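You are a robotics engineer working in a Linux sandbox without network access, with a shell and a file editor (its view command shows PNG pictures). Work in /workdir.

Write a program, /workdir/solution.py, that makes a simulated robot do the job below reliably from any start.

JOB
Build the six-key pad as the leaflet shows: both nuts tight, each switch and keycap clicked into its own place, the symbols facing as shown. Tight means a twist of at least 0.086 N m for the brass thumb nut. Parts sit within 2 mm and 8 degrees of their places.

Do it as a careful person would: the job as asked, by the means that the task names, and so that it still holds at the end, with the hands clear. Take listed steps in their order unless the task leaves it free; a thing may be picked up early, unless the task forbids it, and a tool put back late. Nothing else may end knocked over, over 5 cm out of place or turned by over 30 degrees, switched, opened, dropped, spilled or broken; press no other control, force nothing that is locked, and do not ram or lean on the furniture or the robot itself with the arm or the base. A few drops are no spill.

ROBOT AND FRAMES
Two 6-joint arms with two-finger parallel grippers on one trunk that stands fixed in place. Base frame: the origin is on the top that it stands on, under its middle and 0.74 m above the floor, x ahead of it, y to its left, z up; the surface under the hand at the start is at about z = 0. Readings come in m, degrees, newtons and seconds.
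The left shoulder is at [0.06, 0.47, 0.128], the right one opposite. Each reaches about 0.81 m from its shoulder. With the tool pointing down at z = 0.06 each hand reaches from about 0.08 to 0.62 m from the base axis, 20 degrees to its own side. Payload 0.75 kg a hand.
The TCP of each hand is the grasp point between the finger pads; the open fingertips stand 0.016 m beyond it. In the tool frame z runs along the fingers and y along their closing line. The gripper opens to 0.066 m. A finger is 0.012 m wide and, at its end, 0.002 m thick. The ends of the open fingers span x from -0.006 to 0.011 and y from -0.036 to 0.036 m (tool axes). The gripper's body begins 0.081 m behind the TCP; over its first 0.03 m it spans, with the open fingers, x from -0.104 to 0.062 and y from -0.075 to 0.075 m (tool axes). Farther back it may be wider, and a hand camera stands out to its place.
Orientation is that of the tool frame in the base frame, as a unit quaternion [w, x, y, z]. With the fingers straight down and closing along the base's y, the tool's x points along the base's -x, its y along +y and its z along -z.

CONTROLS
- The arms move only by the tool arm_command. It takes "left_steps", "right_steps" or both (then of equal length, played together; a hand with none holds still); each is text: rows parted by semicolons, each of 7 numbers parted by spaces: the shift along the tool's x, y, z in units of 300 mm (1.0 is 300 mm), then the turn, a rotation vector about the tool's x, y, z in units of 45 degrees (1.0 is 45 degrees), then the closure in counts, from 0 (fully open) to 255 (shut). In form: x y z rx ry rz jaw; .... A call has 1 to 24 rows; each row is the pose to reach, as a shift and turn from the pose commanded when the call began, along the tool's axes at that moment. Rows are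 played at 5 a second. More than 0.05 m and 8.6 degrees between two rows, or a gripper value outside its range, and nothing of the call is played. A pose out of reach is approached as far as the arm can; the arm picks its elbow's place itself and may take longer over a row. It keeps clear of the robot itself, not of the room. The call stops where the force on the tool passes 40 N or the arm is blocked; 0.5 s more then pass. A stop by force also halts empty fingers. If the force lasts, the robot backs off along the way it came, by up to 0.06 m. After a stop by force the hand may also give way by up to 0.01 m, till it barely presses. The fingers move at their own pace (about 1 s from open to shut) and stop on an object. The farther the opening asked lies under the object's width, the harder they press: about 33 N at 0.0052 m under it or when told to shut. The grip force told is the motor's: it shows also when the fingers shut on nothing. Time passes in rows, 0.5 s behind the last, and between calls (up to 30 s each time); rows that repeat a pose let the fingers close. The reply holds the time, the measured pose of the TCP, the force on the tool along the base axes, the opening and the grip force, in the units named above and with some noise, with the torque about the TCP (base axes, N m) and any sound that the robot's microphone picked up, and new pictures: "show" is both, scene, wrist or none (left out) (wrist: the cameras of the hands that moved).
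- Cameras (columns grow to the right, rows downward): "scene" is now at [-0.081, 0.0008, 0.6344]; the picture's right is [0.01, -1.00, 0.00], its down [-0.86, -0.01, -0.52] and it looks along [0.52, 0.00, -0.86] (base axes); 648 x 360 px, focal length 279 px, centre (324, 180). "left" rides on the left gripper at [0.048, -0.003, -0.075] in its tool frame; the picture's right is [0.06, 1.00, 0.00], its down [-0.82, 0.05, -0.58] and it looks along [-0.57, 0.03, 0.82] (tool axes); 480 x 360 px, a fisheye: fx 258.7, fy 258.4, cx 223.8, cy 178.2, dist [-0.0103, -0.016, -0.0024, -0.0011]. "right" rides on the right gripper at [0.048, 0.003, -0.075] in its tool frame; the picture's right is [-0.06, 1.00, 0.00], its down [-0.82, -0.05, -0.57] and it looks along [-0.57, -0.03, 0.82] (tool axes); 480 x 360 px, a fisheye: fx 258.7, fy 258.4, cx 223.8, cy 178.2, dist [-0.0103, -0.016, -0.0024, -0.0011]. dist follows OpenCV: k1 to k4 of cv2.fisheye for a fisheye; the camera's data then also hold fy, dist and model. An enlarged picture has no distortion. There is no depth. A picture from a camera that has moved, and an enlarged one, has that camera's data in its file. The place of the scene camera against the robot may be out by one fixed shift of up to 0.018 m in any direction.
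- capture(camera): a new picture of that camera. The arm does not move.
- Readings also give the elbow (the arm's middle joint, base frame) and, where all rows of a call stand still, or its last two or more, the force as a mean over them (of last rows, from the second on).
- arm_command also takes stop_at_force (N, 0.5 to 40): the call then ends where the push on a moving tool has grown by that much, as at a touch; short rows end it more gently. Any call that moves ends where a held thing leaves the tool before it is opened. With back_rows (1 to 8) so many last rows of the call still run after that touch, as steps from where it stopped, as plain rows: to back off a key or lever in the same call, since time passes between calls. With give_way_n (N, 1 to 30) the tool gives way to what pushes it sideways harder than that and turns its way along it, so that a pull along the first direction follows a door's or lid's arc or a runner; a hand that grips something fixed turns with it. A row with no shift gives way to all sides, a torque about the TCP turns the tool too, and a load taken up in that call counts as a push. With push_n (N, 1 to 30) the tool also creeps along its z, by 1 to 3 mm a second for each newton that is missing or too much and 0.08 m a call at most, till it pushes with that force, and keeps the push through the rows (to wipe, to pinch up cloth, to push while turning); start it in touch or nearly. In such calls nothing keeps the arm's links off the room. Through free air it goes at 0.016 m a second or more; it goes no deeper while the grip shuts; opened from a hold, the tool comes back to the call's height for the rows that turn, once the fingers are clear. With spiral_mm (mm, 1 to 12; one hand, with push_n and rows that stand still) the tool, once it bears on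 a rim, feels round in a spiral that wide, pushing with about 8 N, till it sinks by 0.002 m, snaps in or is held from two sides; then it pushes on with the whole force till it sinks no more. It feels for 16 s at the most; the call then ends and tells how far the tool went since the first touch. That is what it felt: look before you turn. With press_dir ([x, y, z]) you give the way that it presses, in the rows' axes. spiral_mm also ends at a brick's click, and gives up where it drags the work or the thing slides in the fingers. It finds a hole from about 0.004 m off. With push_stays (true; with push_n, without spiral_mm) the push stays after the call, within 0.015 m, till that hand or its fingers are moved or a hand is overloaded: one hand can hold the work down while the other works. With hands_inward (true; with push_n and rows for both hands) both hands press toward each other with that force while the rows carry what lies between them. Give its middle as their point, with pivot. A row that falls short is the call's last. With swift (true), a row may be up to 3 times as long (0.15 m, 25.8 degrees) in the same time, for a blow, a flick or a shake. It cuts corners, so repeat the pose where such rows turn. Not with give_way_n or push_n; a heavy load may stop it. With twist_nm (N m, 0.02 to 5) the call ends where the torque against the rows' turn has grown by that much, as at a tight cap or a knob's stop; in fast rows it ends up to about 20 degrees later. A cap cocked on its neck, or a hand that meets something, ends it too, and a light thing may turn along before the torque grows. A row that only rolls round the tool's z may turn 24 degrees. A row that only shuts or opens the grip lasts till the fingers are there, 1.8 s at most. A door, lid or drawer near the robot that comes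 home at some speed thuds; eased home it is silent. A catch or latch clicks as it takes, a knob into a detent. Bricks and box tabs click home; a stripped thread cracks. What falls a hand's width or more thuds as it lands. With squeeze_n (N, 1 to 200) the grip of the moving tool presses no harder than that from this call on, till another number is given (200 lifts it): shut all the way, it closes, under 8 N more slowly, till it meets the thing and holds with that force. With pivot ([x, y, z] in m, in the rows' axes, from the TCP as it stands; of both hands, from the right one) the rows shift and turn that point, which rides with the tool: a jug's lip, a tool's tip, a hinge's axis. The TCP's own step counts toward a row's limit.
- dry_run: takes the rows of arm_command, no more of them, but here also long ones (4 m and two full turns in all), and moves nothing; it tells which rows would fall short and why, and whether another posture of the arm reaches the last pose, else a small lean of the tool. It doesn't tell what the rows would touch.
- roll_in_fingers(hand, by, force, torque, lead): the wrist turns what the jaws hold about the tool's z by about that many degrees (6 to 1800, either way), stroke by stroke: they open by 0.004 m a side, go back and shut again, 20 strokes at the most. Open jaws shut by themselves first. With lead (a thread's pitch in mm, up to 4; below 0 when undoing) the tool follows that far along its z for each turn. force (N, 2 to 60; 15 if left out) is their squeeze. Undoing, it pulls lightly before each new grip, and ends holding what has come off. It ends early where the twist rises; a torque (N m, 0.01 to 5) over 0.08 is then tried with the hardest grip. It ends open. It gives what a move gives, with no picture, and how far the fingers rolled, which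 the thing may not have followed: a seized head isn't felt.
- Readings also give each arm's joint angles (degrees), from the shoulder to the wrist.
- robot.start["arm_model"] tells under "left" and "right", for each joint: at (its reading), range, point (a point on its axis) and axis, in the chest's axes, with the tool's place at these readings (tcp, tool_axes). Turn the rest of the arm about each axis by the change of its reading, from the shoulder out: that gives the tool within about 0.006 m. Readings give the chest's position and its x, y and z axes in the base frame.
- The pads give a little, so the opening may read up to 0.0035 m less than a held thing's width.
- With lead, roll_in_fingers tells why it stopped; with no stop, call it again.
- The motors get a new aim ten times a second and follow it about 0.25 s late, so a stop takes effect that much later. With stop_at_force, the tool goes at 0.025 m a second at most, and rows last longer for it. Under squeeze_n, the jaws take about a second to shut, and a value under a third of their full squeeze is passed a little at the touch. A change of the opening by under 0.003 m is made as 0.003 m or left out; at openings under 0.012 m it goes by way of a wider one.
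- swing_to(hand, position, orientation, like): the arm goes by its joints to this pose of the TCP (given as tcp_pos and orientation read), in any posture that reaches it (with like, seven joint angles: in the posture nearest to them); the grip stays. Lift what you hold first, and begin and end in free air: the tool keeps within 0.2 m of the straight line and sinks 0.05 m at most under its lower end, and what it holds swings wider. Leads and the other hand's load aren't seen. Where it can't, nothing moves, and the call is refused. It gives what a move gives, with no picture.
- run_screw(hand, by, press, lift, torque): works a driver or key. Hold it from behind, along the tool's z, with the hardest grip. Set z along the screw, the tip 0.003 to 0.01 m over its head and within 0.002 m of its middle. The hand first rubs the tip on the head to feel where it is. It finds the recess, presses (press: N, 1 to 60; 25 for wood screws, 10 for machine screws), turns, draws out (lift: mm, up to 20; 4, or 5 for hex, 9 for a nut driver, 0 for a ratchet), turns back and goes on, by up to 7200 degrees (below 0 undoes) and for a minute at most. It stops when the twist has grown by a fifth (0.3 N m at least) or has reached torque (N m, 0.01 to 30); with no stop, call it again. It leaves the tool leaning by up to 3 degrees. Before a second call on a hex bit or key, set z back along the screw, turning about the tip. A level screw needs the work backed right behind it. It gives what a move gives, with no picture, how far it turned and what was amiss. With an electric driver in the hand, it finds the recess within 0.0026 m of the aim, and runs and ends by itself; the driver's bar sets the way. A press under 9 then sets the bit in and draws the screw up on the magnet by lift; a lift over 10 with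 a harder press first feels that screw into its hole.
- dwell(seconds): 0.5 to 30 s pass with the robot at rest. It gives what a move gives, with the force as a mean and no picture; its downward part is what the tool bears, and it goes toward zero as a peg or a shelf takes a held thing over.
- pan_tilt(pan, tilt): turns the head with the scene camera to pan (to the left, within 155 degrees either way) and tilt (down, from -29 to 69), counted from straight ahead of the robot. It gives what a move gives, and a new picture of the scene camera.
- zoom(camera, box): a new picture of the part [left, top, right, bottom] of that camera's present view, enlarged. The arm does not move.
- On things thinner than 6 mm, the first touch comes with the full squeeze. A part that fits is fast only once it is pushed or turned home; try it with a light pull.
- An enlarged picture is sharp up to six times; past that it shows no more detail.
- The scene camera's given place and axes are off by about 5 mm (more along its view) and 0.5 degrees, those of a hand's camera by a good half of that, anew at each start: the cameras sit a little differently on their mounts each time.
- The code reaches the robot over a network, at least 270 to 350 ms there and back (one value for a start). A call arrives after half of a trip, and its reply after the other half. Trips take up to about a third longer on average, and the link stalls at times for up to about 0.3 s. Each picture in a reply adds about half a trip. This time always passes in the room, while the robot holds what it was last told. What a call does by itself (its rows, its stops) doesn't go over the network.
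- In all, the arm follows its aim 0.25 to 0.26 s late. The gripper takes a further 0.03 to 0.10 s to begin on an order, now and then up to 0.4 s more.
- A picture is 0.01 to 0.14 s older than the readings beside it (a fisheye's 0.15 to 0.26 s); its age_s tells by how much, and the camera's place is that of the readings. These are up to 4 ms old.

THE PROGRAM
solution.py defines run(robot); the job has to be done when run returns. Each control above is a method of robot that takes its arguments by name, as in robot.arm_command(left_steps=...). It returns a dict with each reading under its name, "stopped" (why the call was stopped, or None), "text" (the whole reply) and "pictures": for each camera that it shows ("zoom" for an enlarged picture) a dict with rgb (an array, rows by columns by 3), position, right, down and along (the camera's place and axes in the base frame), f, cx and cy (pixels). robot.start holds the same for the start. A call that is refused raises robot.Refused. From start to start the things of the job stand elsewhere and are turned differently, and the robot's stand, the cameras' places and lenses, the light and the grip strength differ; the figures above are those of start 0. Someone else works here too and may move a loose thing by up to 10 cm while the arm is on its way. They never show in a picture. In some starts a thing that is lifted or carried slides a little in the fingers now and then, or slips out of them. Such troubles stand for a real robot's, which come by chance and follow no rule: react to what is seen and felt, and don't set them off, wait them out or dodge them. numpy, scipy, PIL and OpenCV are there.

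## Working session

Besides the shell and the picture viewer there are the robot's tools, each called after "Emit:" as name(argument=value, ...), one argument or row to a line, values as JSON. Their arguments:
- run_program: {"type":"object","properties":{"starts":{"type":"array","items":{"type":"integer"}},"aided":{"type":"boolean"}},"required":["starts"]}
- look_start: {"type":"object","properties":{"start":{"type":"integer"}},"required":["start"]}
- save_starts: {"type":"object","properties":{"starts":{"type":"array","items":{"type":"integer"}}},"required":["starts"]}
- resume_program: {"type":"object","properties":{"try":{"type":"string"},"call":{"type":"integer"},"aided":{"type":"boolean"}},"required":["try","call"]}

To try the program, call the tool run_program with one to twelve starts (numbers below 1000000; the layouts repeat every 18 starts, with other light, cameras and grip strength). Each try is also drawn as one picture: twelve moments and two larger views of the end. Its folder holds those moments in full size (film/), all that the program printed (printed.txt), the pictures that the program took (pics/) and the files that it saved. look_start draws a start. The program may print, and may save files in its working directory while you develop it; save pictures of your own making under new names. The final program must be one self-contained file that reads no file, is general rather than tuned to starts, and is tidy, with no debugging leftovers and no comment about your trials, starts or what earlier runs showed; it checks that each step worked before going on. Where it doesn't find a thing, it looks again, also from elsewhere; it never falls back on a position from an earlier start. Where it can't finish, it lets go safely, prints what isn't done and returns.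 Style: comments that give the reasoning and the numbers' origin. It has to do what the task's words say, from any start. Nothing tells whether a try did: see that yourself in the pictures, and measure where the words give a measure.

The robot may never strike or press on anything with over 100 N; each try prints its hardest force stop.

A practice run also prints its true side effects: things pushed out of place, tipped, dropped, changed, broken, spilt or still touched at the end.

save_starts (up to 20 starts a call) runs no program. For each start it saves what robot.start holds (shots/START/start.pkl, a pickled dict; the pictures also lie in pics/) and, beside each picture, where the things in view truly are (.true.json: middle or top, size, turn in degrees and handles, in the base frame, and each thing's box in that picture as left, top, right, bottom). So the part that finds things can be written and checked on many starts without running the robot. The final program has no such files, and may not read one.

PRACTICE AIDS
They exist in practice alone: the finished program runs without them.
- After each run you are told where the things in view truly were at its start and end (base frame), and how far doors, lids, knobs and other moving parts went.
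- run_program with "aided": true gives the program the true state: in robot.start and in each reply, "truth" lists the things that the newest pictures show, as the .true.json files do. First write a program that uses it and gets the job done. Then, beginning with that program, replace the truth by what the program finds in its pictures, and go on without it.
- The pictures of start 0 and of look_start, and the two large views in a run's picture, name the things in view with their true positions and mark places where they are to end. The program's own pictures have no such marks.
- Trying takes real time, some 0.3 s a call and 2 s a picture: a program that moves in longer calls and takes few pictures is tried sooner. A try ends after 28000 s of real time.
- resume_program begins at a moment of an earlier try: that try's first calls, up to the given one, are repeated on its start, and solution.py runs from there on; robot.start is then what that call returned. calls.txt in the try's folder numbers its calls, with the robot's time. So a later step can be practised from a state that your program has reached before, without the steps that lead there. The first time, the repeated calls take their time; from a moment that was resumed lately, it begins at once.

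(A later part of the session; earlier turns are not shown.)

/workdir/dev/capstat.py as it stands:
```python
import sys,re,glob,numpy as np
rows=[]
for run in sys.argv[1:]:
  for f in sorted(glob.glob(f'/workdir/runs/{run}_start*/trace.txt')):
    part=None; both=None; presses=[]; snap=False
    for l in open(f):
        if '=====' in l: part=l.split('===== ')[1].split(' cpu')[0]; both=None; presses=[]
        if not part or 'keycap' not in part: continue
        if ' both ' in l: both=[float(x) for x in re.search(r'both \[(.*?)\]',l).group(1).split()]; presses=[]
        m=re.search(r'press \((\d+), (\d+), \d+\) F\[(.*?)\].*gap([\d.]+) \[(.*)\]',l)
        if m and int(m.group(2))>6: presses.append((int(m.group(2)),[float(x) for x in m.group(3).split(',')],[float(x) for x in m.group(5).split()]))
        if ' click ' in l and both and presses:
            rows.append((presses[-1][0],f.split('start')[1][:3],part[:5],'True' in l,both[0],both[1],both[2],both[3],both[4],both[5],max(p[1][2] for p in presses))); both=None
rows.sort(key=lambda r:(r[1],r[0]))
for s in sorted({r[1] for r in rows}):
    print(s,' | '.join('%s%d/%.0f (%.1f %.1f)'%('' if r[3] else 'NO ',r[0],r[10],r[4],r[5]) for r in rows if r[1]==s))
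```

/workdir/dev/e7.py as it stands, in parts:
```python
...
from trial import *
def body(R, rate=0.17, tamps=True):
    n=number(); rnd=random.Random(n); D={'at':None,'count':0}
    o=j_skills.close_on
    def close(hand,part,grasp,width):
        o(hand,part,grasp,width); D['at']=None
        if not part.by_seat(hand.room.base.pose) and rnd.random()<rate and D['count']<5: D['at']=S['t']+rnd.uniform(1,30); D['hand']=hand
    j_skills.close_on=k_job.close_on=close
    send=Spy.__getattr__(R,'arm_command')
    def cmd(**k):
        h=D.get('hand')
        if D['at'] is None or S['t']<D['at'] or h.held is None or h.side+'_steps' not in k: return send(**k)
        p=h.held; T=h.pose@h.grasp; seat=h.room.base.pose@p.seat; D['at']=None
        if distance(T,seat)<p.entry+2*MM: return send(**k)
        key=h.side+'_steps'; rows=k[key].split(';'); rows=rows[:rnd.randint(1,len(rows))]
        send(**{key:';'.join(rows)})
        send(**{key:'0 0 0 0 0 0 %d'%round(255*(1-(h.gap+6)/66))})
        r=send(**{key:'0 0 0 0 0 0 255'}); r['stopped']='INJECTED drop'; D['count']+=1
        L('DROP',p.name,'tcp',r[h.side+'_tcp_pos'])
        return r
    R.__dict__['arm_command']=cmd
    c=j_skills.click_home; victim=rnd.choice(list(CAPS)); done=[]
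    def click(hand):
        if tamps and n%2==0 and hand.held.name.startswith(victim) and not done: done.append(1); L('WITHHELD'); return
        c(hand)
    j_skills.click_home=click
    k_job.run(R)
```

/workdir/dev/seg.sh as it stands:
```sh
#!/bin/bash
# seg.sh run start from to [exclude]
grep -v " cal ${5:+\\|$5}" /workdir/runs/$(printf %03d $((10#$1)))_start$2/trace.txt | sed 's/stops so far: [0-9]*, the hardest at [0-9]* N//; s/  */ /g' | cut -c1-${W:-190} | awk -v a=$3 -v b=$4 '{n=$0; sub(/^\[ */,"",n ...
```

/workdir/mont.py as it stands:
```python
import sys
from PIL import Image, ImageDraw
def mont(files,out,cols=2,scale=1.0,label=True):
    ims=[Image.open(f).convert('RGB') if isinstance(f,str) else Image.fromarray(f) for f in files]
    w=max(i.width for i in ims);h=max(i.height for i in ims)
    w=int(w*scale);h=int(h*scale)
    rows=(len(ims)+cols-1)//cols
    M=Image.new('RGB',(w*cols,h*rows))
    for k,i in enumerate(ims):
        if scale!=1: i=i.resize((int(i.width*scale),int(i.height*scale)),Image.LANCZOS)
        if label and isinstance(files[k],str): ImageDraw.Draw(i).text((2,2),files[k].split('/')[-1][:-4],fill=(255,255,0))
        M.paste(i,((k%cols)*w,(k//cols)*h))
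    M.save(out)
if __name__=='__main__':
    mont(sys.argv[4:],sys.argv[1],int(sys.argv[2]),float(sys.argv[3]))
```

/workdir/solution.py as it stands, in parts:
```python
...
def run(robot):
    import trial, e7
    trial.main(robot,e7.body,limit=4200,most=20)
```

```bash
cd /workdir; sed -i 's/rnd.random()<rate and D\[.count.\]<5/rnd.random()<(.35 if isinstance(part,Cap) else rate) and D["count"]<7/; s/def body(R, rate=0.17/def body(R, rate=0.12/' dev/e7.py; grep -n "rnd.random" dev/e7.py; cat solution.py; sed -i 's/limit=4200/limit=4600/' solution.py; cp -r src dev/src_043
```

```text
5:    n=number(); rnd=random.Random(n); D={'at':None,'count':0}
9:        if not part.by_seat(hand.room.base.pose) and rnd.random()<(.35 if isinstance(part,Cap) else rate) and D["count"]<7: D['at']=S['t']+rnd.uniform(1,30); D['hand']=hand
import sys
sys.path.insert(0,'/workdir/dev')
def run(robot):
    import trial, e7
    trial.main(robot,e7.body,limit=4200,most=20)
```

Emit:
run_program(
  starts=[121,129,135,118,130,152,126,136,137,139,140,141],
  aided=true,
)

```text
start 121: the program ran to its end; ended at 2894 s after 1864 calls; force stops 0; side effects: none; picture: runs/043_start121/film.png
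truly, at the start (base frame, m): keypad base middle [0.183, 0.006, 0.016], turned -120.0 degrees; keypad circuit board middle [0.335, 0.252, 0.016], turned -91.0 degrees; switch plate middle [0.308, -0.205, 0.017], turned -90.0 degrees; brass thumb nut middle [0.392, 0.152, 0.006], turned -130.0 degrees; brass thumb nut middle [0.048, 0.184, 0.006], turned -178.0 degrees; red key switch middle [0.379, 0.019, 0.008], turned -49.0 degrees; yellow key switch middle [0.303, 0.392, 0.008], turned 6.0 degrees; blue key switch middle [0.231, -0.126, 0.008], turned 50.0 degrees; brown key switch middle [0.361, 0.096, 0.008], turned 150.0 degrees; green key switch middle [0.264, 0.15, 0.008], turned -101.0 degrees; purple key switch middle [0.024, 0.221, 0.008], turned 154.0 degrees; white keycap middle [0.416, -0.191, 0.006], turned 74.0 degrees; teal keycap middle [0.196, -0.294, 0.006], turned 46.0 degrees; grey keycap middle [0.068, 0.094, 0.006], turned -164.0 degrees; orange keycap middle [0.141, -0.162, 0.006], turned -54.0 degrees; black keycap middle [0.324, -0.035, 0.006], turned 67.0 degrees
truly, at the end (base frame, m): keypad base middle [0.182, 0.008, 0.016], turned -119.0 degrees; keypad circuit board middle [0.19, 0.004, 0.021], turned -119.0 degrees; switch plate middle [0.182, 0.008, 0.023], turned -119.0 degrees; brass thumb nut middle [0.219, 0.074, 0.032], turned 25.0 degrees; brass thumb nut middle [0.146, -0.057, 0.032], turned 13.0 degrees; red key switch middle [0.205, 0.05, 0.027], turned 61.0 degrees; yellow key switch middle [0.196, 0.033, 0.027], turned 61.0 degrees; blue key switch middle [0.186, 0.017, 0.027], turned -119.0 degrees; brown key switch middle [0.177, 0.0, 0.027], turned -119.0 degrees; green key switch middle [0.168, -0.017, 0.027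], turned 61.0 degrees; purple key switch middle [0.159, -0.033, 0.027], turned 151.0 degrees; white keycap middle [0.205, 0.05, 0.037], turned -119.0 degrees; teal keycap middle [0.196, 0.033, 0.037], turned -119.0 degrees; grey keycap middle [0.186, 0.017, 0.037], turned -119.0 degrees; orange keycap middle [0.177, 0.0, 0.037], turned -29.0 degrees; black keycap middle [0.168, -0.017, 0.037], turned 61.0 degrees
2010s The white keycap: INJECTED drop.
2073s The white keycap: INJECTED drop.
2226s The teal keycap: INJECTED drop.
2894s The pad is built.
sim 2894 s, real 3861 s, cpu 287 s, calls 1863

start 129: the program ran to its end; ended at 2524 s after 1596 calls; force stops 0; side effects: none; picture: runs/043_start129/film.png
truly, at the start (base frame, m): keypad base middle [0.258, -0.043, 0.016], turned -87.0 degrees; keypad circuit board middle [0.428, 0.202, 0.004], turned -74.0 degrees; switch plate middle [0.366, -0.273, 0.017], turned -99.0 degrees; brass thumb nut middle [0.368, 0.032, 0.006], turned -26.0 degrees; brass thumb nut middle [0.147, -0.058, 0.006], turned -70.0 degrees; red key switch middle [0.101, 0.086, 0.008], turned -51.0 degrees; yellow key switch middle [0.291, 0.297, 0.008], turned 61.0 degrees; blue key switch middle [0.165, -0.149, 0.008], turned -128.0 degrees; brown key switch middle [0.177, 0.332, 0.008], turned -108.0 degrees; green key switch middle [0.09, 0.138, 0.008], turned 26.0 degrees; purple key switch middle [0.429, -0.052, 0.008], turned 106.0 degrees; white keycap middle [0.404, -0.099, 0.006], turned 12.0 degrees; teal keycap middle [0.129, -0.353, 0.006], turned -56.0 degrees; grey keycap middle [0.298, -0.342, 0.006], turned 158.0 degrees; orange keycap middle [0.301, -0.207, 0.006], turned -108.0 degrees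; black keycap middle [0.175, -0.009, 0.006], turned 133.0 degrees
truly, at the end (base frame, m): keypad base middle [0.258, -0.041, 0.016], turned -86.0 degrees; keypad circuit board middle [0.268, -0.041, 0.021], turned -86.0 degrees; switch plate middle [0.258, -0.041, 0.023], turned -86.0 degrees; brass thumb nut middle [0.263, -0.116, 0.032], turned 56.0 degrees; brass thumb nut middle [0.253, 0.034, 0.032], turned 107.0 degrees; red key switch middle [0.255, 0.006, 0.027], turned 94.0 degrees; yellow key switch middle [0.256, -0.013, 0.027], turned 94.0 degrees; blue key switch middle [0.258, -0.032, 0.027], turned -86.0 degrees; brown key switch middle [0.259, -0.051, 0.027], turned 94.0 degrees; green key switch middle [0.26, -0.07, 0.027], turned 94.0 degrees; purple key switch middle [0.261, -0.089, 0.027], turned 94.0 degrees; white keycap middle [0.255, 0.006, 0.037], turned -86.0 degrees; teal keycap middle [0.256, -0.013, 0.037], turned -86.0 degrees; grey keycap middle [0.258, -0.032, 0.037], turned -86.0 degrees; orange keycap middle [0.259, -0.051, 0.037], turned -86.0 degrees; black keycap middle [0.26, -0.07, 0.037], turned 94.0 degrees
2524s The pad is built.
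sim 2524 s, real 3559 s, cpu 231 s, calls 1595

start 135: the program ran to its end; ended at 2473 s after 1633 calls; force stops 0; side effects: none; picture: runs/043_start135/film.png
truly, at the start (base frame, m): keypad base middle [0.273, 0.075, 0.016], turned -90.0 degrees; keypad circuit board middle [0.332, 0.358, 0.016], turned -84.0 degrees; switch plate middle [0.378, -0.169, 0.017], turned -90.0 degrees; brass thumb nut middle [0.173, 0.361, 0.006], turned -132.0 degrees; brass thumb nut middle [0.234, -0.163, 0.006], turned 49.0 degrees; red key switch middle [0.133, 0.119, 0.008], turned 160.0 degrees; yellow key switch middle [0.175, 0.151, 0.008], turned 61.0 degrees; blue key switch middle [0.423, 0.143, 0.008], turned 112.0 degrees; brown key switch middle [0.141, 0.198, 0.008], turned 156.0 degrees; green key switch middle [0.346, 0.171, 0.008], turned 172.0 degrees; purple key switch middle [0.097, 0.202, 0.008], turned 115.0 degrees; white keycap middle [0.193, -0.125, 0.006], turned 93.0 degrees; teal keycap middle [0.376, 0.032, 0.006], turned 149.0 degrees; grey keycap middle [0.163, -0.251, 0.006], turned 140.0 degrees; orange keycap middle [0.439, 0.043, 0.006], turned -175.0 degrees; black keycap middle [0.189, -0.074, 0.006], turned 109.0 degrees
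truly, at the end (base frame, m): keypad base middle [0.274, 0.074, 0.016], turned -90.0 degrees; keypad circuit board middle [0.283, 0.073, 0.021], turned -90.0 degrees; switch plate middle [0.274, 0.073, 0.023], turned -90.0 degrees; brass thumb nut middle [0.274, 0.149, 0.032], turned 28.0 degrees; brass thumb nut middle [0.274, -0.001, 0.032], turned -164.0 degrees; red key switch middle [0.274, 0.121, 0.027], turned 89.0 degrees; yellow key switch middle [0.274, 0.102, 0.027], turned 90.0 degrees; blue key switch middle [0.274, 0.083, 0.027], turned -90.0 degrees; brown key switch middle [0.274, 0.064, 0.027], turned 90.0 degrees; green key switch middle [0.273, 0.045, 0.027], turned 90.0 degrees; purple key switch middle [0.273, 0.026, 0.027], turned 180.0 degrees; white keycap middle [0.274, 0.121, 0.037], turned -90.0 degrees; teal keycap middle [0.274, 0.102, 0.037], turned -90.0 degrees; grey keycap middle [0.274, 0.083, 0.037], turned -90.0 degrees; orange keycap middle [0.274, 0.064, 0.037], turned 180.0 degrees; black keycap middle [0.273, 0.045, 0.037], turned 90.0 degrees
1927s The white keycap: INJECTED drop.
2472s The pad is built.
sim 2472 s, real 3525 s, cpu 243 s, calls 1632

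start 118: the program ran to its end; ended at 2485 s after 1627 calls; force stops 0; side effects: none; picture: runs/043_start118/film.png
truly, at the start (base frame, m): keypad base middle [0.308, 0.095, 0.016], turned -90.0 degrees; keypad circuit board middle [0.367, 0.305, 0.016], turned -90.0 degrees; switch plate middle [0.402, -0.097, 0.003], turned -85.0 degrees; brass thumb nut middle [0.384, 0.106, 0.006], turned 49.0 degrees; brass thumb nut middle [0.419, 0.19, 0.006], turned -56.0 degrees; red key switch middle [0.119, 0.34, 0.008], turned 75.0 degrees; yellow key switch middle [0.305, 0.261, 0.008], turned -94.0 degrees; blue key switch middle [0.224, 0.023, 0.008], turned -158.0 degrees; brown key switch middle [0.101, 0.073, 0.008], turned 113.0 degrees; green key switch middle [0.039, 0.155, 0.008], turned -86.0 degrees; purple key switch middle [0.179, 0.414, 0.008], turned 82.0 degrees; white keycap middle [0.322, -0.048, 0.006], turned 170.0 degrees; teal keycap middle [0.269, -0.132, 0.006], turned 174.0 degrees; grey keycap middle [0.361, -0.284, 0.006], turned -32.0 degrees; orange keycap middle [0.042, -0.145, 0.006], turned 21.0 degrees; black keycap middle [0.178, -0.117, 0.006], turned -114.0 degrees
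truly, at the end (base frame, m): keypad base middle [0.307, 0.096, 0.016], turned -90.0 degrees; keypad circuit board middle [0.316, 0.096, 0.021], turned -90.0 degrees; switch plate middle [0.307, 0.096, 0.023], turned -90.0 degrees; brass thumb nut middle [0.306, 0.021, 0.032], turned 175.0 degrees; brass thumb nut middle [0.307, 0.171, 0.032], turned 89.0 degrees; red key switch middle [0.307, 0.144, 0.027], turned 90.0 degrees; yellow key switch middle [0.307, 0.125, 0.027], turned 90.0 degrees; blue key switch middle [0.307, 0.106, 0.027], turned 90.0 degrees; brown key switch middle [0.307, 0.086, 0.027], turned 90.0 degrees; green key switch middle [0.306, 0.067, 0.027], turned 90.0 degrees; purple key switch middle [0.306, 0.048, 0.027], turned 90.0 degrees; white keycap middle [0.307, 0.144, 0.037], turned -90.0 degrees; teal keycap middle [0.307, 0.124, 0.038], turned -92.0 degrees; grey keycap middle [0.361, -0.284, 0.006], turned -32.0 degrees; orange keycap middle [0.042, -0.145, 0.006], turned 21.0 degrees; black keycap middle [0.178, -0.117, 0.006], turned -114.0 degrees
1026s The red switch: INJECTED drop.
1544s The brown switch: INJECTED drop.
2227s The teal keycap: INJECTED drop.
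2304s The teal keycap: INJECTED drop.
2331s The teal keycap: it is not where it was last seen.
2366s The teal keycap: it is not where it was last seen.
2395s The teal keycap: it is not where it was last seen.
2434s The teal keycap: it is not where it was last seen.
2463s The teal keycap: it is not where it was last seen.
2473s Giving up: the teal keycap cannot be fitted.
2473s Not fitted: teal keycap, grey keycap, orange keycap, black keycap, pink keycap.
sim 2473 s, real 3406 s, cpu 290 s, calls 1626

start 130: the program ran to its end; ended at 2994 s after 1930 calls; force stops 0; side effects: none; picture: runs/043_start130/film.png
truly, at the start (base frame, m): keypad base middle [0.145, -0.07, 0.016], turned -84.0 degrees; keypad circuit board middle [0.367, 0.205, 0.016], turned -90.0 degrees; switch plate middle [0.295, -0.283, 0.003], turned -91.0 degrees; brass thumb nut middle [0.273, -0.014, 0.006], turned -109.0 degrees; brass thumb nut middle [0.325, 0.061, 0.006], turned -45.0 degrees; red key switch middle [0.067, 0.182, 0.008], turned -17.0 degrees; yellow key switch middle [0.136, 0.131, 0.008], turned -140.0 degrees; blue key switch middle [0.13, 0.083, 0.008], turned 107.0 degrees; brown key switch middle [0.125, 0.293, 0.008], turned 137.0 degrees; green key switch middle [0.439, 0.126, 0.008], turned -42.0 degrees; purple key switch middle [0.205, 0.295, 0.008], turned 146.0 degrees; white keycap middle [0.319, -0.415, 0.006], turned 166.0 degrees; teal keycap middle [0.229, -0.202, 0.006], turned 166.0 degrees; grey keycap middle [0.039, -0.273, 0.006], turned 150.0 degrees; orange keycap middle [0.242, -0.329, 0.006], turned -53.0 degrees; black keycap middle [0.414, -0.141, 0.006], turned 118.0 degrees
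truly, at the end (base frame, m): keypad base middle [0.143, -0.068, 0.016], turned -84.0 degrees; keypad circuit board middle [0.152, -0.068, 0.021], turned -84.0 degrees; switch plate middle [0.143, -0.069, 0.023], turned -84.0 degrees; brass thumb nut middle [0.135, 0.007, 0.032], turned 45.0 degrees; brass thumb nut middle [0.151, -0.143, 0.032], turned 113.0 degrees; red key switch middle [0.138, -0.021, 0.027], turned -174.0 degrees; yellow key switch middle [0.14, -0.04, 0.027], turned 96.0 degrees; blue key switch middle [0.142, -0.059, 0.027], turned 96.0 degrees; brown key switch middle [0.144, -0.078, 0.027], turned -84.0 degrees; green key switch middle [0.146, -0.097, 0.027], turned -84.0 degrees; purple key switch middle [0.148, -0.116, 0.027], turned -84.0 degrees; white keycap middle [0.138, -0.021, 0.037], turned -84.0 degrees; teal keycap middle [0.14, -0.04, 0.037], turned -84.0 degrees; grey keycap middle [0.142, -0.059, 0.037], turned -84.0 degrees; orange keycap middle [0.144, -0.078, 0.037], turned 6.0 degrees; black keycap middle [0.146, -0.097, 0.037], turned 96.0 degrees
205s The circuit board: stopped in row 13 (left hand): the held thing left the tool; the commanded pose is now the measured one.
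1822s The brown switch: INJECTED drop.
2372s The teal keycap: INJECTED drop.
2706s The black keycap: INJECTED drop.
2874s The pink keycap: INJECTED drop.
2994s The pad is built.
sim 2994 s, real 4134 s, cpu 331 s, calls 1929

start 152: the program ran to its end; ended at 3124 s after 1948 calls; force stops 0; side effects: none; picture: runs/043_start152/film.png
truly, at the start (base frame, m): keypad base middle [0.19, 0.08, 0.016], turned 20.0 degrees; keypad circuit board middle [0.358, 0.193, 0.016], turned -92.0 degrees; switch plate middle [0.316, -0.209, 0.003], turned -90.0 degrees; brass thumb nut middle [0.15, 0.294, 0.006], turned -166.0 degrees; brass thumb nut middle [0.147, -0.245, 0.006], turned -153.0 degrees; red key switch middle [0.31, -0.055, 0.008], turned 111.0 degrees; yellow key switch middle [0.16, 0.232, 0.008], turned 141.0 degrees; blue key switch middle [0.459, 0.29, 0.008], turned 165.0 degrees; brown key switch middle [0.271, -0.058, 0.008], turned 21.0 degrees; green key switch middle [0.438, 0.193, 0.008], turned 109.0 degrees; purple key switch middle [0.159, -0.018, 0.008], turned -170.0 degrees; white keycap middle [0.164, -0.121, 0.006], turned -19.0 degrees; teal keycap middle [0.258, -0.204, 0.006], turned -64.0 degrees; grey keycap middle [0.136, -0.058, 0.006], turned 83.0 degrees; orange keycap middle [0.423, -0.023, 0.006], turned 54.0 degrees; black keycap middle [0.265, -0.128, 0.006], turned -125.0 degrees
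truly, at the end (base frame, m): keypad base middle [0.189, 0.084, 0.016], turned 19.0 degrees; keypad circuit board middle [0.186, 0.092, 0.021], turned 19.0 degrees; switch plate middle [0.189, 0.084, 0.023], turned 19.0 degrees; brass thumb nut middle [0.26, 0.108, 0.032], turned 24.0 degrees; brass thumb nut middle [0.118, 0.059, 0.032], turned -9.0 degrees; red key switch middle [0.144, 0.069, 0.027], turned 19.0 degrees; yellow key switch middle [0.162, 0.075, 0.027], turned 19.0 degrees; blue key switch middle [0.18, 0.081, 0.027], turned 19.0 degrees; brown key switch middle [0.198, 0.087, 0.027], turned 19.0 degrees; green key switch middle [0.216, 0.093, 0.027], turned -161.0 degrees; purple key switch middle [0.234, 0.099, 0.027], turned -161.0 degrees; white keycap middle [0.144, 0.069, 0.037], turned 19.0 degrees; teal keycap middle [0.162, 0.075, 0.037], turned 19.0 degrees; grey keycap middle [0.18, 0.081, 0.037], turned 19.0 degrees; orange keycap middle [0.198, 0.087, 0.037], turned -161.0 degrees; black keycap middle [0.216, 0.093, 0.037], turned 19.0 degrees
868s The right thumb nut: INJECTED drop.
1707s The brown switch: it does not show between the fingers.
2132s The purple switch: INJECTED drop.
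2288s The white keycap: INJECTED drop.
2542s The grey keycap: INJECTED drop.
2811s The orange keycap: it is not home.
3124s The pad is built.
sim 3124 s, real 4118 s, cpu 323 s, calls 1947

start 126: the program ran to its end; ended at 2690 s after 1798 calls; force stops 0; side effects: none; picture: runs/043_start126/film.png
truly, at the start (base frame, m): keypad base middle [0.255, 0.117, 0.016], turned -2.0 degrees; keypad circuit board middle [0.367, 0.305, 0.016], turned -90.0 degrees; switch plate middle [0.341, -0.168, 0.017], turned -98.0 degrees; brass thumb nut middle [0.205, -0.152, 0.006], turned -167.0 degrees; brass thumb nut middle [0.115, 0.179, 0.006], turned -179.0 degrees; red key switch middle [0.386, 0.179, 0.008], turned -36.0 degrees; yellow key switch middle [0.187, 0.365, 0.008], turned -5.0 degrees; blue key switch middle [0.472, 0.347, 0.008], turned -100.0 degrees; brown key switch middle [0.275, -0.035, 0.008], turned 92.0 degrees; green key switch middle [0.24, 0.401, 0.008], turned -135.0 degrees; purple key switch middle [-0.005, 0.238, 0.008], turned 104.0 degrees; white keycap middle [0.186, -0.079, 0.006], turned 136.0 degrees; teal keycap middle [0.405, 0.011, 0.006], turned -164.0 degrees; grey keycap middle [0.414, -0.266, 0.006], turned 2.0 degrees; orange keycap middle [0.419, 0.049, 0.006], turned -13.0 degrees; black keycap middle [0.402, -0.055, 0.006], turned -96.0 degrees
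truly, at the end (base frame, m): keypad base middle [0.254, 0.119, 0.016], turned -2.0 degrees; keypad circuit board middle [0.254, 0.128, 0.021], turned -2.0 degrees; switch plate middle [0.254, 0.119, 0.023], turned -2.0 degrees; brass thumb nut middle [0.329, 0.116, 0.032], turned 32.0 degrees; brass thumb nut middle [0.179, 0.121, 0.032], turned -7.0 degrees; red key switch middle [0.206, 0.12, 0.027], turned 178.0 degrees; yellow key switch middle [0.225, 0.12, 0.027], turned 178.0 degrees; blue key switch middle [0.244, 0.119, 0.027], turned 178.0 degrees; brown key switch middle [0.263, 0.118, 0.027], turned 178.0 degrees; green key switch middle [0.282, 0.117, 0.027], turned 178.0 degrees; white keycap middle [0.206, 0.12, 0.037], turned -2.0 degrees; teal keycap middle [0.225, 0.12, 0.037], turned -2.0 degrees; grey keycap middle [0.244, 0.119, 0.037], turned -2.0 degrees; orange keycap middle [0.263, 0.118, 0.037], turned -2.0 degrees; black keycap middle [0.282, 0.117, 0.037], turned -2.0 degrees; pink keycap middle [0.302, 0.117, 0.037], turned 178.0 degrees
1468s The brown switch: INJECTED drop.
1984s The white keycap: it is not home.
2206s The grey keycap: INJECTED drop.
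2582s The pink keycap: INJECTED drop.
2689s The pad is built.
sim 2689 s, real 3722 s, cpu 261 s, calls 1797

start 136: the program ran to its end; ended at 2903 s after 1955 calls; force stops 0; side effects: none; picture: runs/043_start136/film.png
truly, at the start (base frame, m): keypad base middle [0.308, 0.095, 0.016], turned -90.0 degrees; keypad circuit board middle [0.367, 0.305, 0.016], turned -90.0 degrees; switch plate middle [0.402, -0.097, 0.003], turned -85.0 degrees; brass thumb nut middle [0.384, 0.106, 0.006], turned 49.0 degrees; brass thumb nut middle [0.419, 0.19, 0.006], turned -56.0 degrees; red key switch middle [0.119, 0.34, 0.008], turned 75.0 degrees; yellow key switch middle [0.305, 0.261, 0.008], turned -94.0 degrees; blue key switch middle [0.224, 0.023, 0.008], turned -158.0 degrees; brown key switch middle [0.101, 0.073, 0.008], turned 113.0 degrees; green key switch middle [0.039, 0.155, 0.008], turned -86.0 degrees; purple key switch middle [0.179, 0.414, 0.008], turned 82.0 degrees; white keycap middle [0.322, -0.048, 0.006], turned 170.0 degrees; teal keycap middle [0.269, -0.132, 0.006], turned 174.0 degrees; grey keycap middle [0.361, -0.284, 0.006], turned -32.0 degrees; orange keycap middle [0.042, -0.145, 0.006], turned 21.0 degrees; black keycap middle [0.178, -0.117, 0.006], turned -114.0 degrees
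truly, at the end (base frame, m): keypad base middle [0.306, 0.096, 0.016], turned -90.0 degrees; keypad circuit board middle [0.315, 0.097, 0.021], turned -90.0 degrees; switch plate middle [0.306, 0.097, 0.023], turned -90.0 degrees; brass thumb nut middle [0.307, 0.171, 0.032], turned 180.0 degrees; brass thumb nut middle [0.306, 0.021, 0.032], turned 78.0 degrees; red key switch middle [0.307, 0.144, 0.027], turned 90.0 degrees; yellow key switch middle [0.307, 0.125, 0.027], turned 90.0 degrees; blue key switch middle [0.306, 0.106, 0.027], turned 90.0 degrees; purple key switch middle [0.306, 0.049, 0.027], turned 90.0 degrees; white keycap middle [0.307, 0.144, 0.037], turned -90.0 degrees; teal keycap middle [0.307, 0.125, 0.037], turned -90.0 degrees; grey keycap middle [0.306, 0.106, 0.037], turned -91.0 degrees; orange keycap middle [0.306, 0.087, 0.037], turned 0.0 degrees; black keycap middle [0.306, 0.068, 0.037], turned -90.0 degrees; pink keycap middle [0.306, 0.049, 0.037], turned -1.0 degrees
2066s The teal keycap: INJECTED drop.
2399s The orange keycap: INJECTED drop.
2605s The black keycap: it is not home.
2813s The pink keycap: it is not home.
2902s The pad is built.
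sim 2902 s, real 3883 s, cpu 279 s, calls 1954

start 137: the program ran to its end; ended at 2791 s after 1812 calls; force stops 0; side effects: none; picture: runs/043_start137/film.png
truly, at the start (base frame, m): keypad base middle [0.295, 0.007, 0.016], turned -113.0 degrees; keypad circuit board middle [0.352, 0.29, 0.014], turned -97.0 degrees; switch plate middle [0.428, -0.2, 0.003], turned -102.0 degrees; brass thumb nut middle [0.428, -0.03, 0.006], turned 93.0 degrees; brass thumb nut middle [0.141, 0.179, 0.006], turned 35.0 degrees; red key switch middle [0.185, 0.335, 0.008], turned -174.0 degrees; yellow key switch middle [0.337, 0.166, 0.008], turned 180.0 degrees; blue key switch middle [0.124, 0.267, 0.008], turned -176.0 degrees; brown key switch middle [0.025, 0.252, 0.008], turned 135.0 degrees; green key switch middle [0.416, 0.119, 0.008], turned -100.0 degrees; purple key switch middle [0.154, 0.102, 0.008], turned -33.0 degrees; white keycap middle [0.184, -0.268, 0.006], turned 67.0 degrees; teal keycap middle [0.248, -0.272, 0.006], turned 32.0 degrees; grey keycap middle [0.165, -0.21, 0.006], turned -41.0 degrees; orange keycap middle [0.182, 0.026, 0.006], turned -13.0 degrees; black keycap middle [0.182, -0.123, 0.006], turned 119.0 degrees
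truly, at the end (base frame, m): keypad base middle [0.294, 0.008, 0.016], turned -112.0 degrees; keypad circuit board middle [0.302, 0.004, 0.021], turned -112.0 degrees; switch plate middle [0.294, 0.007, 0.023], turned -112.0 degrees; brass thumb nut middle [0.322, 0.077, 0.032], turned -108.0 degrees; brass thumb nut middle [0.266, -0.062, 0.032], turned 169.0 degrees; red key switch middle [0.311, 0.052, 0.027], turned 68.0 degrees; yellow key switch middle [0.304, 0.034, 0.027], turned 68.0 degrees; blue key switch middle [0.297, 0.016, 0.027], turned -111.0 degrees; green key switch middle [0.283, -0.019, 0.027], turned -112.0 degrees; purple key switch middle [0.276, -0.037, 0.027], turned 68.0 degrees; white keycap middle [0.311, 0.052, 0.037], turned -112.0 degrees; teal keycap middle [0.304, 0.034, 0.037], turned -111.0 degrees; grey keycap middle [0.297, 0.016, 0.037], turned -112.0 degrees; orange keycap middle [0.29, -0.002, 0.037], turned -22.0 degrees; black keycap middle [0.283, -0.019, 0.037], turned 69.0 degrees; pink keycap middle [0.276, -0.037, 0.037], turned -111.0 degrees
800s The right thumb nut: INJECTED drop.
1481s The blue switch: INJECTED drop.
2271s The teal keycap: INJECTED drop.
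2670s The pink keycap: INJECTED drop.
2790s The pad is built.
sim 2790 s, real 3790 s, cpu 261 s, calls 1811

start 139: the program ran to its end; ended at 2436 s after 1653 calls; force stops 0; side effects: none; picture: runs/043_start139/film.png
truly, at the start (base frame, m): keypad base middle [0.183, 0.006, 0.016], turned -120.0 degrees; keypad circuit board middle [0.335, 0.252, 0.016], turned -91.0 degrees; switch plate middle [0.308, -0.205, 0.017], turned -90.0 degrees; brass thumb nut middle [0.392, 0.152, 0.006], turned -130.0 degrees; brass thumb nut middle [0.048, 0.184, 0.006], turned -178.0 degrees; red key switch middle [0.379, 0.019, 0.008], turned -49.0 degrees; yellow key switch middle [0.303, 0.392, 0.008], turned 6.0 degrees; blue key switch middle [0.231, -0.126, 0.008], turned 50.0 degrees; brown key switch middle [0.361, 0.096, 0.008], turned 150.0 degrees; green key switch middle [0.264, 0.15, 0.008], turned -101.0 degrees; purple key switch middle [0.024, 0.221, 0.008], turned 154.0 degrees; white keycap middle [0.416, -0.191, 0.006], turned 74.0 degrees; teal keycap middle [0.196, -0.294, 0.006], turned 46.0 degrees; grey keycap middle [0.068, 0.094, 0.006], turned -164.0 degrees; orange keycap middle [0.141, -0.162, 0.006], turned -54.0 degrees; black keycap middle [0.324, -0.035, 0.006], turned 67.0 degrees
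truly, at the end (base frame, m): keypad base middle [0.182, 0.007, 0.016], turned -119.0 degrees; keypad circuit board middle [0.19, 0.003, 0.021], turned -119.0 degrees; switch plate middle [0.183, 0.007, 0.023], turned -119.0 degrees; brass thumb nut middle [0.219, 0.073, 0.032], turned 24.0 degrees; brass thumb nut middle [0.146, -0.058, 0.032], turned 10.0 degrees; red key switch middle [0.206, 0.049, 0.027], turned 61.0 degrees; yellow key switch middle [0.197, 0.032, 0.027], turned 61.0 degrees; blue key switch middle [0.187, 0.016, 0.027], turned -119.0 degrees; brown key switch middle [0.178, -0.001, 0.027], turned -119.0 degrees; green key switch middle [0.169, -0.018, 0.027], turned 61.0 degrees; purple key switch middle [0.159, -0.034, 0.027], turned 61.0 degrees; white keycap middle [0.206, 0.049, 0.037], turned -119.0 degrees; teal keycap middle [0.197, 0.032, 0.037], turned -119.0 degrees; grey keycap middle [0.187, 0.016, 0.037], turned -119.0 degrees; orange keycap middle [0.178, -0.001, 0.037], turned -29.0 degrees; black keycap middle [0.169, -0.018, 0.037], turned 61.0 degrees
1553s The brown switch: it does not show between the fingers.
1958s The teal keycap: INJECTED drop.
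2199s The orange keycap: INJECTED drop.
2436s The pad is built.
sim 2436 s, real 3515 s, cpu 253 s, calls 1652

start 140: the program ran to its end; ended at 2924 s after 1925 calls; force stops 0; side effects: none; picture: runs/043_start140/film.png
truly, at the start (base frame, m): keypad base middle [0.28, -0.069, 0.016], turned 4.0 degrees; keypad circuit board middle [0.362, 0.144, 0.016], turned -95.0 degrees; switch plate middle [0.39, -0.278, 0.013], turned -102.0 degrees; brass thumb nut middle [0.41, -0.086, 0.006], turned 136.0 degrees; brass thumb nut middle [0.199, -0.162, 0.006], turned 96.0 degrees; red key switch middle [0.113, 0.166, 0.008], turned -47.0 degrees; yellow key switch middle [0.199, 0.271, 0.008], turned 149.0 degrees; blue key switch middle [0.11, 0.079, 0.008], turned -88.0 degrees; brown key switch middle [0.11, 0.016, 0.008], turned -169.0 degrees; green key switch middle [0.465, 0.297, 0.008], turned -88.0 degrees; purple key switch middle [0.251, 0.088, 0.008], turned -7.0 degrees; white keycap middle [0.119, -0.242, 0.006], turned 161.0 degrees; teal keycap middle [0.166, 0.006, 0.006], turned 81.0 degrees; grey keycap middle [0.422, 0.063, 0.006], turned -16.0 degrees; orange keycap middle [0.277, -0.383, 0.006], turned 79.0 degrees; black keycap middle [0.269, -0.306, 0.006], turned -56.0 degrees
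truly, at the end (base frame, m): keypad base middle [0.278, -0.075, 0.016], turned 4.0 degrees; keypad circuit board middle [0.277, -0.065, 0.021], turned 4.0 degrees; switch plate middle [0.278, -0.074, 0.023], turned 4.0 degrees; brass thumb nut middle [0.353, -0.07, 0.032], turned -41.0 degrees; brass thumb nut middle [0.203, -0.079, 0.032], turned -112.0 degrees; red key switch middle [0.23, -0.077, 0.027], turned 4.0 degrees; yellow key switch middle [0.249, -0.076, 0.027], turned 4.0 degrees; blue key switch middle [0.268, -0.075, 0.027], turned -176.0 degrees; brown key switch middle [0.287, -0.074, 0.027], turned -176.0 degrees; green key switch middle [0.306, -0.072, 0.027], turned 4.0 degrees; purple key switch middle [0.325, -0.071, 0.027], turned 4.0 degrees; white keycap middle [0.23, -0.077, 0.037], turned 4.0 degrees; teal keycap middle [0.249, -0.076, 0.037], turned 4.0 degrees; grey keycap middle [0.268, -0.075, 0.037], turned 4.0 degrees; orange keycap middle [0.287, -0.074, 0.037], turned 94.0 degrees; black keycap middle [0.306, -0.072, 0.037], turned -177.0 degrees
180s The circuit board: stopped in row 4 (left hand): the held thing left the tool; the commanded pose is now the measured one.
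1419s The blue switch: INJECTED drop.
1871s The green switch: INJECTED drop.
1962s The green switch: it does not show between the fingers.
2278s The teal keycap: INJECTED drop.
2748s The pink keycap: INJECTED drop.
2923s The pad is built.
sim 2923 s, real 3839 s, cpu 296 s, calls 1924

start 141: the program ran to its end; ended at 2328 s after 1504 calls; force stops 0; side effects: none; picture: runs/043_start141/film.png
truly, at the start (base frame, m): keypad base middle [0.265, 0.011, 0.016], turned -88.0 degrees; keypad circuit board middle [0.36, 0.226, 0.016], turned -91.0 degrees; switch plate middle [0.348, -0.218, 0.017], turned -89.0 degrees; brass thumb nut middle [0.435, -0.025, 0.006], turned 0.0 degrees; brass thumb nut middle [0.355, -0.023, 0.006], turned 155.0 degrees; red key switch middle [0.169, 0.346, 0.008], turned -101.0 degrees; yellow key switch middle [0.19, 0.146, 0.008], turned -99.0 degrees; blue key switch middle [0.341, 0.387, 0.008], turned 75.0 degrees; brown key switch middle [0.179, -0.024, 0.008], turned 49.0 degrees; green key switch middle [0.371, 0.08, 0.008], turned 54.0 degrees; purple key switch middle [0.416, 0.201, 0.008], turned -38.0 degrees; white keycap middle [0.225, -0.154, 0.006], turned 2.0 degrees; teal keycap middle [0.17, -0.273, 0.006], turned -116.0 degrees; grey keycap middle [0.207, -0.227, 0.006], turned -130.0 degrees; orange keycap middle [0.388, -0.095, 0.006], turned -50.0 degrees; black keycap middle [0.132, 0.075, 0.006], turned 134.0 degrees
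truly, at the end (base frame, m): keypad base middle [0.264, 0.012, 0.016], turned -88.0 degrees; keypad circuit board middle [0.273, 0.012, 0.021], turned -88.0 degrees; switch plate middle [0.263, 0.011, 0.023], turned -88.0 degrees; brass thumb nut middle [0.261, 0.087, 0.032], turned -143.0 degrees; brass thumb nut middle [0.267, -0.063, 0.032], turned -22.0 degrees; red key switch middle [0.262, 0.059, 0.027], turned 92.0 degrees; yellow key switch middle [0.262, 0.04, 0.027], turned 92.0 degrees; blue key switch middle [0.263, 0.021, 0.027], turned 92.0 degrees; brown key switch middle [0.264, 0.002, 0.027], turned -88.0 degrees; green key switch middle [0.265, -0.017, 0.027], turned 92.0 degrees; purple key switch middle [0.265, -0.036, 0.027], turned 92.0 degrees; white keycap middle [0.262, 0.059, 0.037], turned -88.0 degrees; teal keycap middle [0.262, 0.04, 0.037], turned -88.0 degrees; grey keycap middle [0.263, 0.021, 0.037], turned -88.0 degrees; orange keycap middle [0.264, 0.002, 0.037], turned 2.0 degrees; black keycap middle [0.265, -0.017, 0.037], turned 92.0 degrees
2327s The pad is built.
sim 2327 s, real 3365 s, cpu 217 s, calls 1503
```

```bash
cd /workdir; awk '/2304/{p=1} p' runs/043_start118/trace.txt | grep -v " cal " | sed 's/  */ /g' | cut -c1-190 | head -40
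```

```text
(no output)
```

```bash
cd /workdir; python dev/capstat.py 043 | cut -c1-250; grep -h "UNBELIEV" runs/043_*/trace.txt | sed 's/  */ /g' | cut -c1-160; grep "LEAD" runs/043_*/trace.txt | sed 's/  */ /g; s/runs.043_start//; s/.trace.txt//' | cut -c1-170
```

```text
118 26/19 (-0.4 -0.0)
121 14/12 (0.6 -0.2) | 14/12 (0.9 0.1) | 18/19 (-0.7 -0.2) | 30/20 (-0.5 -0.2) | 34/23 (-0.3 -0.3) | 34/21 (0.6 -0.1)
126 18/14 (-0.3 0.1) | 18/17 (-0.2 0.2) | 18/13 (-0.3 0.1) | 22/17 (-0.2 0.1) | 22/16 (-0.2 -0.1) | 26/20 (-1.0 0.0) | NO 42/22 (0.7 0.3)
129 22/17 (0.5 0.3) | 26/19 (0.6 0.2) | 26/19 (0.8 0.2) | 26/19 (0.5 0.2) | 26/18 (0.9 -0.1) | 34/21 (0.7 0.1)
130 14/12 (0.6 0.2) | 14/12 (-0.1 0.2) | 18/14 (0.6 0.2) | 22/17 (0.5 0.1) | 26/17 (0.3 0.2) | 38/23 (0.7 0.2)
135 18/15 (0.3 -0.1) | 18/16 (-0.1 0.1) | 22/16 (-0.6 0.1) | 22/17 (-0.1 0.1) | 22/19 (0.6 0.0) | 30/24 (-0.2 0.0)
136 10/8 (-0.6 -0.3) | 10/9 (-0.2 0.1) | 14/13 (-0.6 -0.3) | 18/16 (-0.5 -0.1) | 26/21 (-0.0 -0.2) | 26/20 (-0.1 0.0) | NO 42/35 (0.8 0.2) | NO 46/31 (-0.1 0.0)
137 10/14 (0.4 -0.1) | 14/12 (0.7 -0.2) | 18/16 (0.8 0.0) | 22/17 (0.9 -0.1) | 30/22 (-0.7 0.2) | 34/23 (0.5 0.1)
139 14/10 (-0.2 -0.2) | 14/11 (0.6 0.1) | 26/20 (0.3 -0.2) | 26/20 (0.5 -0.2) | 26/18 (0.4 0.2) | 30/20 (-0.6 -0.1)
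140 22/16 (-0.6 -0.1) | 22/17 (-0.3 0.1) | 22/17 (-0.3 -0.1) | 26/18 (0.1 0.2) | 30/21 (-0.5 0.1) | 38/24 (-0.5 0.1)
141 14/14 (0.8 0.2) | 18/16 (0.4 -0.0) | 18/18 (-0.5 -0.2) | 22/20 (0.5 0.1) | 22/16 (0.5 -0.2) | 30/21 (0.7 0.0)
152 10/9 (0.5 0.2) | 14/11 (-0.2 -0.2) | 14/11 (0.4 0.2) | 26/19 (-0.1 0.1) | 30/24 (0.4 0.3) | 30/20 (-0.3 -0.1) | NO 50/36 (0.1 0.1)
[1547 2331.3] UNBELIEVABLE ov216 0.76/154 [310.95 120.48 35.92] tilt 176 clear -1.8 [0.75, 0.75, 0.75, 0.75]
[1579 2394.7] UNBELIEVABLE ov218 0.74/111 [334.79 129.45 25.29] tilt 167 clear -0.7 [0.75, 0.75, 0.75, 0.75]
[1613 2463.4] UNBELIEVABLE ov220 0.90/160 [310.86 121.59 34.68] tilt 178 clear -2.5 [0.75, 0.75, 0.75, 0.75]
118:[ 671 1035.8] LEAD changed red switch [208. 153. 8.] 101 true [([0.204, 0.154, 0.008], 101)]
118:[1013 1553.1] LEAD changed brown switch [128. 86. 8.] 101 true [([0.125, 0.088, 0.008], 101)]
118:[1543 2311.6] LEAD changed teal keycap [316. 125. 31.] 0 true [([0.307, 0.124, 0.038], 0)]
118:[1560 2340.6] LEAD changed teal keycap [322. 126. 22.] 97 true [([0.307, 0.124, 0.038], 0)]
118:[1575 2374.1] LEAD changed teal keycap [335. 126. 22.] 97 true [([0.307, 0.124, 0.038], 0)]
118:[1592 2407.9] LEAD changed teal keycap [345. 129. 8.] 97 true [([0.307, 0.124, 0.038], 0)]
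118:[1609 2444.5] LEAD changed teal keycap [316. 125. 31.] 0 true [([0.307, 0.124, 0.038], 0)]
118:[1626 2472.7] LEAD changed teal keycap [322. 126. 22.] 97 true [([0.307, 0.124, 0.038], 0)]
121:[1293 2019.4] LEAD changed white keycap [234. 37. 29.] 0 true [([0.233, 0.037, 0.028], 0)]
121:[1442 2243.8] LEAD changed teal keycap [221. 19. 30.] 17 true [([0.22, 0.018, 0.026], 180)]
126:[1735 2589.8] LEAD changed pink keycap [306. 120. 31.] 0 true [([0.302, 0.117, 0.038], 0)]
130:[1161 1829.8] LEAD changed brown switch [144. -78. 33.] 6 true [([0.145, -0.079, 0.029], 0)]
130:[1517 2381.0] LEAD changed teal keycap [143. -41. 34.] 4 true [([0.141, -0.042, 0.038], 0)]
135:[1269 1935.0] LEAD changed white keycap [285. 126. 31.] 0 true [([0.273, 0.122, 0.038], 0)]
137:[ 950 1492.5] LEAD changed blue switch [ 78. 204. 8.] 101 true [([0.079, 0.204, 0.008], 101)]
137:[1458 2282.1] LEAD changed teal keycap [ 298. -159. 6.] 0 true [([0.301, -0.158, 0.006], 0)]
140:[ 916 1428.3] LEAD changed blue switch [219. 13. 8.] 101 true [([0.221, 0.01, 0.008], 101)]
140:[1829 2756.4] LEAD changed pink keycap [329. -70. 31.] 0 true []
152:[ 557 876.0] LEAD changed right thumb nut [152. 297. 7.] 0 true [([0.118, 0.057, 0.032], 0)]
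152:[1071 1736.3] LEAD changed brown switch [312. 75. 8.] 32 true [([0.31, 0.076, 0.009], 32)]
152:[1322 2140.8] LEAD changed purple switch [237. 98. 26.] 1 true [([0.234, 0.098, 0.029], 0)]
```

```bash
cd /workdir; W=170 dev/seg.sh 43 118 1525 1565; python mont.py pics/m.png 5 0.6 runs/043_start118/ov/21[6-9].jpg runs/043_start118/ov/220.jpg
```

```text
[1525 2295.8] held ov214 0.94/256 [-0.04 0.21 -5.42 1.31 0.06 -0.12] gap 14.9 [0.97, 0.64, 0.64, 0.59]
[1526 2295.8] pad ov215 0.77/591 [-0.31 0.09 0.73 0.02 -0.01 0.08]
[1526 2295.8] both [-0.92 1.26 11.83 1.05 0.21 0.24] aside 1.59 h 11.94 F[0.3, 0.5, 1.8] Tz-0.03 gap14.9
[1529 2303.6] DROP teal keycap tcp [0.3102, 0.1204, 0.0728]
[1529 2303.6] PRINT The teal keycap: INJECTED drop.
[1529 2303.6] free hands
[1533 2311.6] travel left [300. 451.2 190. ] [ 6. -21. 116. -3. 86. 1.]
[1543 2311.6] again teal keycap None
[1543 2311.6] LEAD changed teal keycap [316. 125. 31.] 0 true [([0.307, 0.124, 0.038], 0)]
[1543 2311.6] survey missing [] base [310.9 94.3 0. -0. -0. -90.06]
[1543 2311.6] ===== teal keycap cpu 220
[1543 2311.6] grasp left seat 2.6 open 30 [0. 0. 3.] 
[1545 2329.9] travel left [315.82 124.48 58.02] [ 55. 20. 93. -3. 68. -41.]
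[1547 2331.3] UNBELIEVABLE ov216 0.76/154 [310.95 120.48 35.92] tilt 176 clear -1.8 [0.75, 0.75, 0.75, 0.75]
[1547 2331.3] PRINT The teal keycap: it is not where it was last seen.
[1547 2331.3] free hands
[1550 2340.6] travel left [300. 451.2 190. ] [ 6. -21. 115. -3. 87. 1.]
[1560 2340.6] LEAD changed teal keycap [322. 126. 22.] 97 true [([0.307, 0.124, 0.038], 0)]
[1560 2340.6] survey missing [] base [310.89 94.32 0. -0. -0. -90.05]
[1560 2340.6] ===== teal keycap cpu 229
[1560 2340.6] grasp None 
[1562 2364.2] travel left [274.8 193.2 67.59] [ 53. -4. 124. -2. 45. -4.]
[1564 2365.5] LOW ov217 NONE
[1564 2365.5] PRINT The teal keycap: it is not where it was last seen.
[1564 2365.5] free hands
[1565 2374.1] travel left [300. 451.2 190. ] [ 6. -21. 116. -3. 86. 1.]
```

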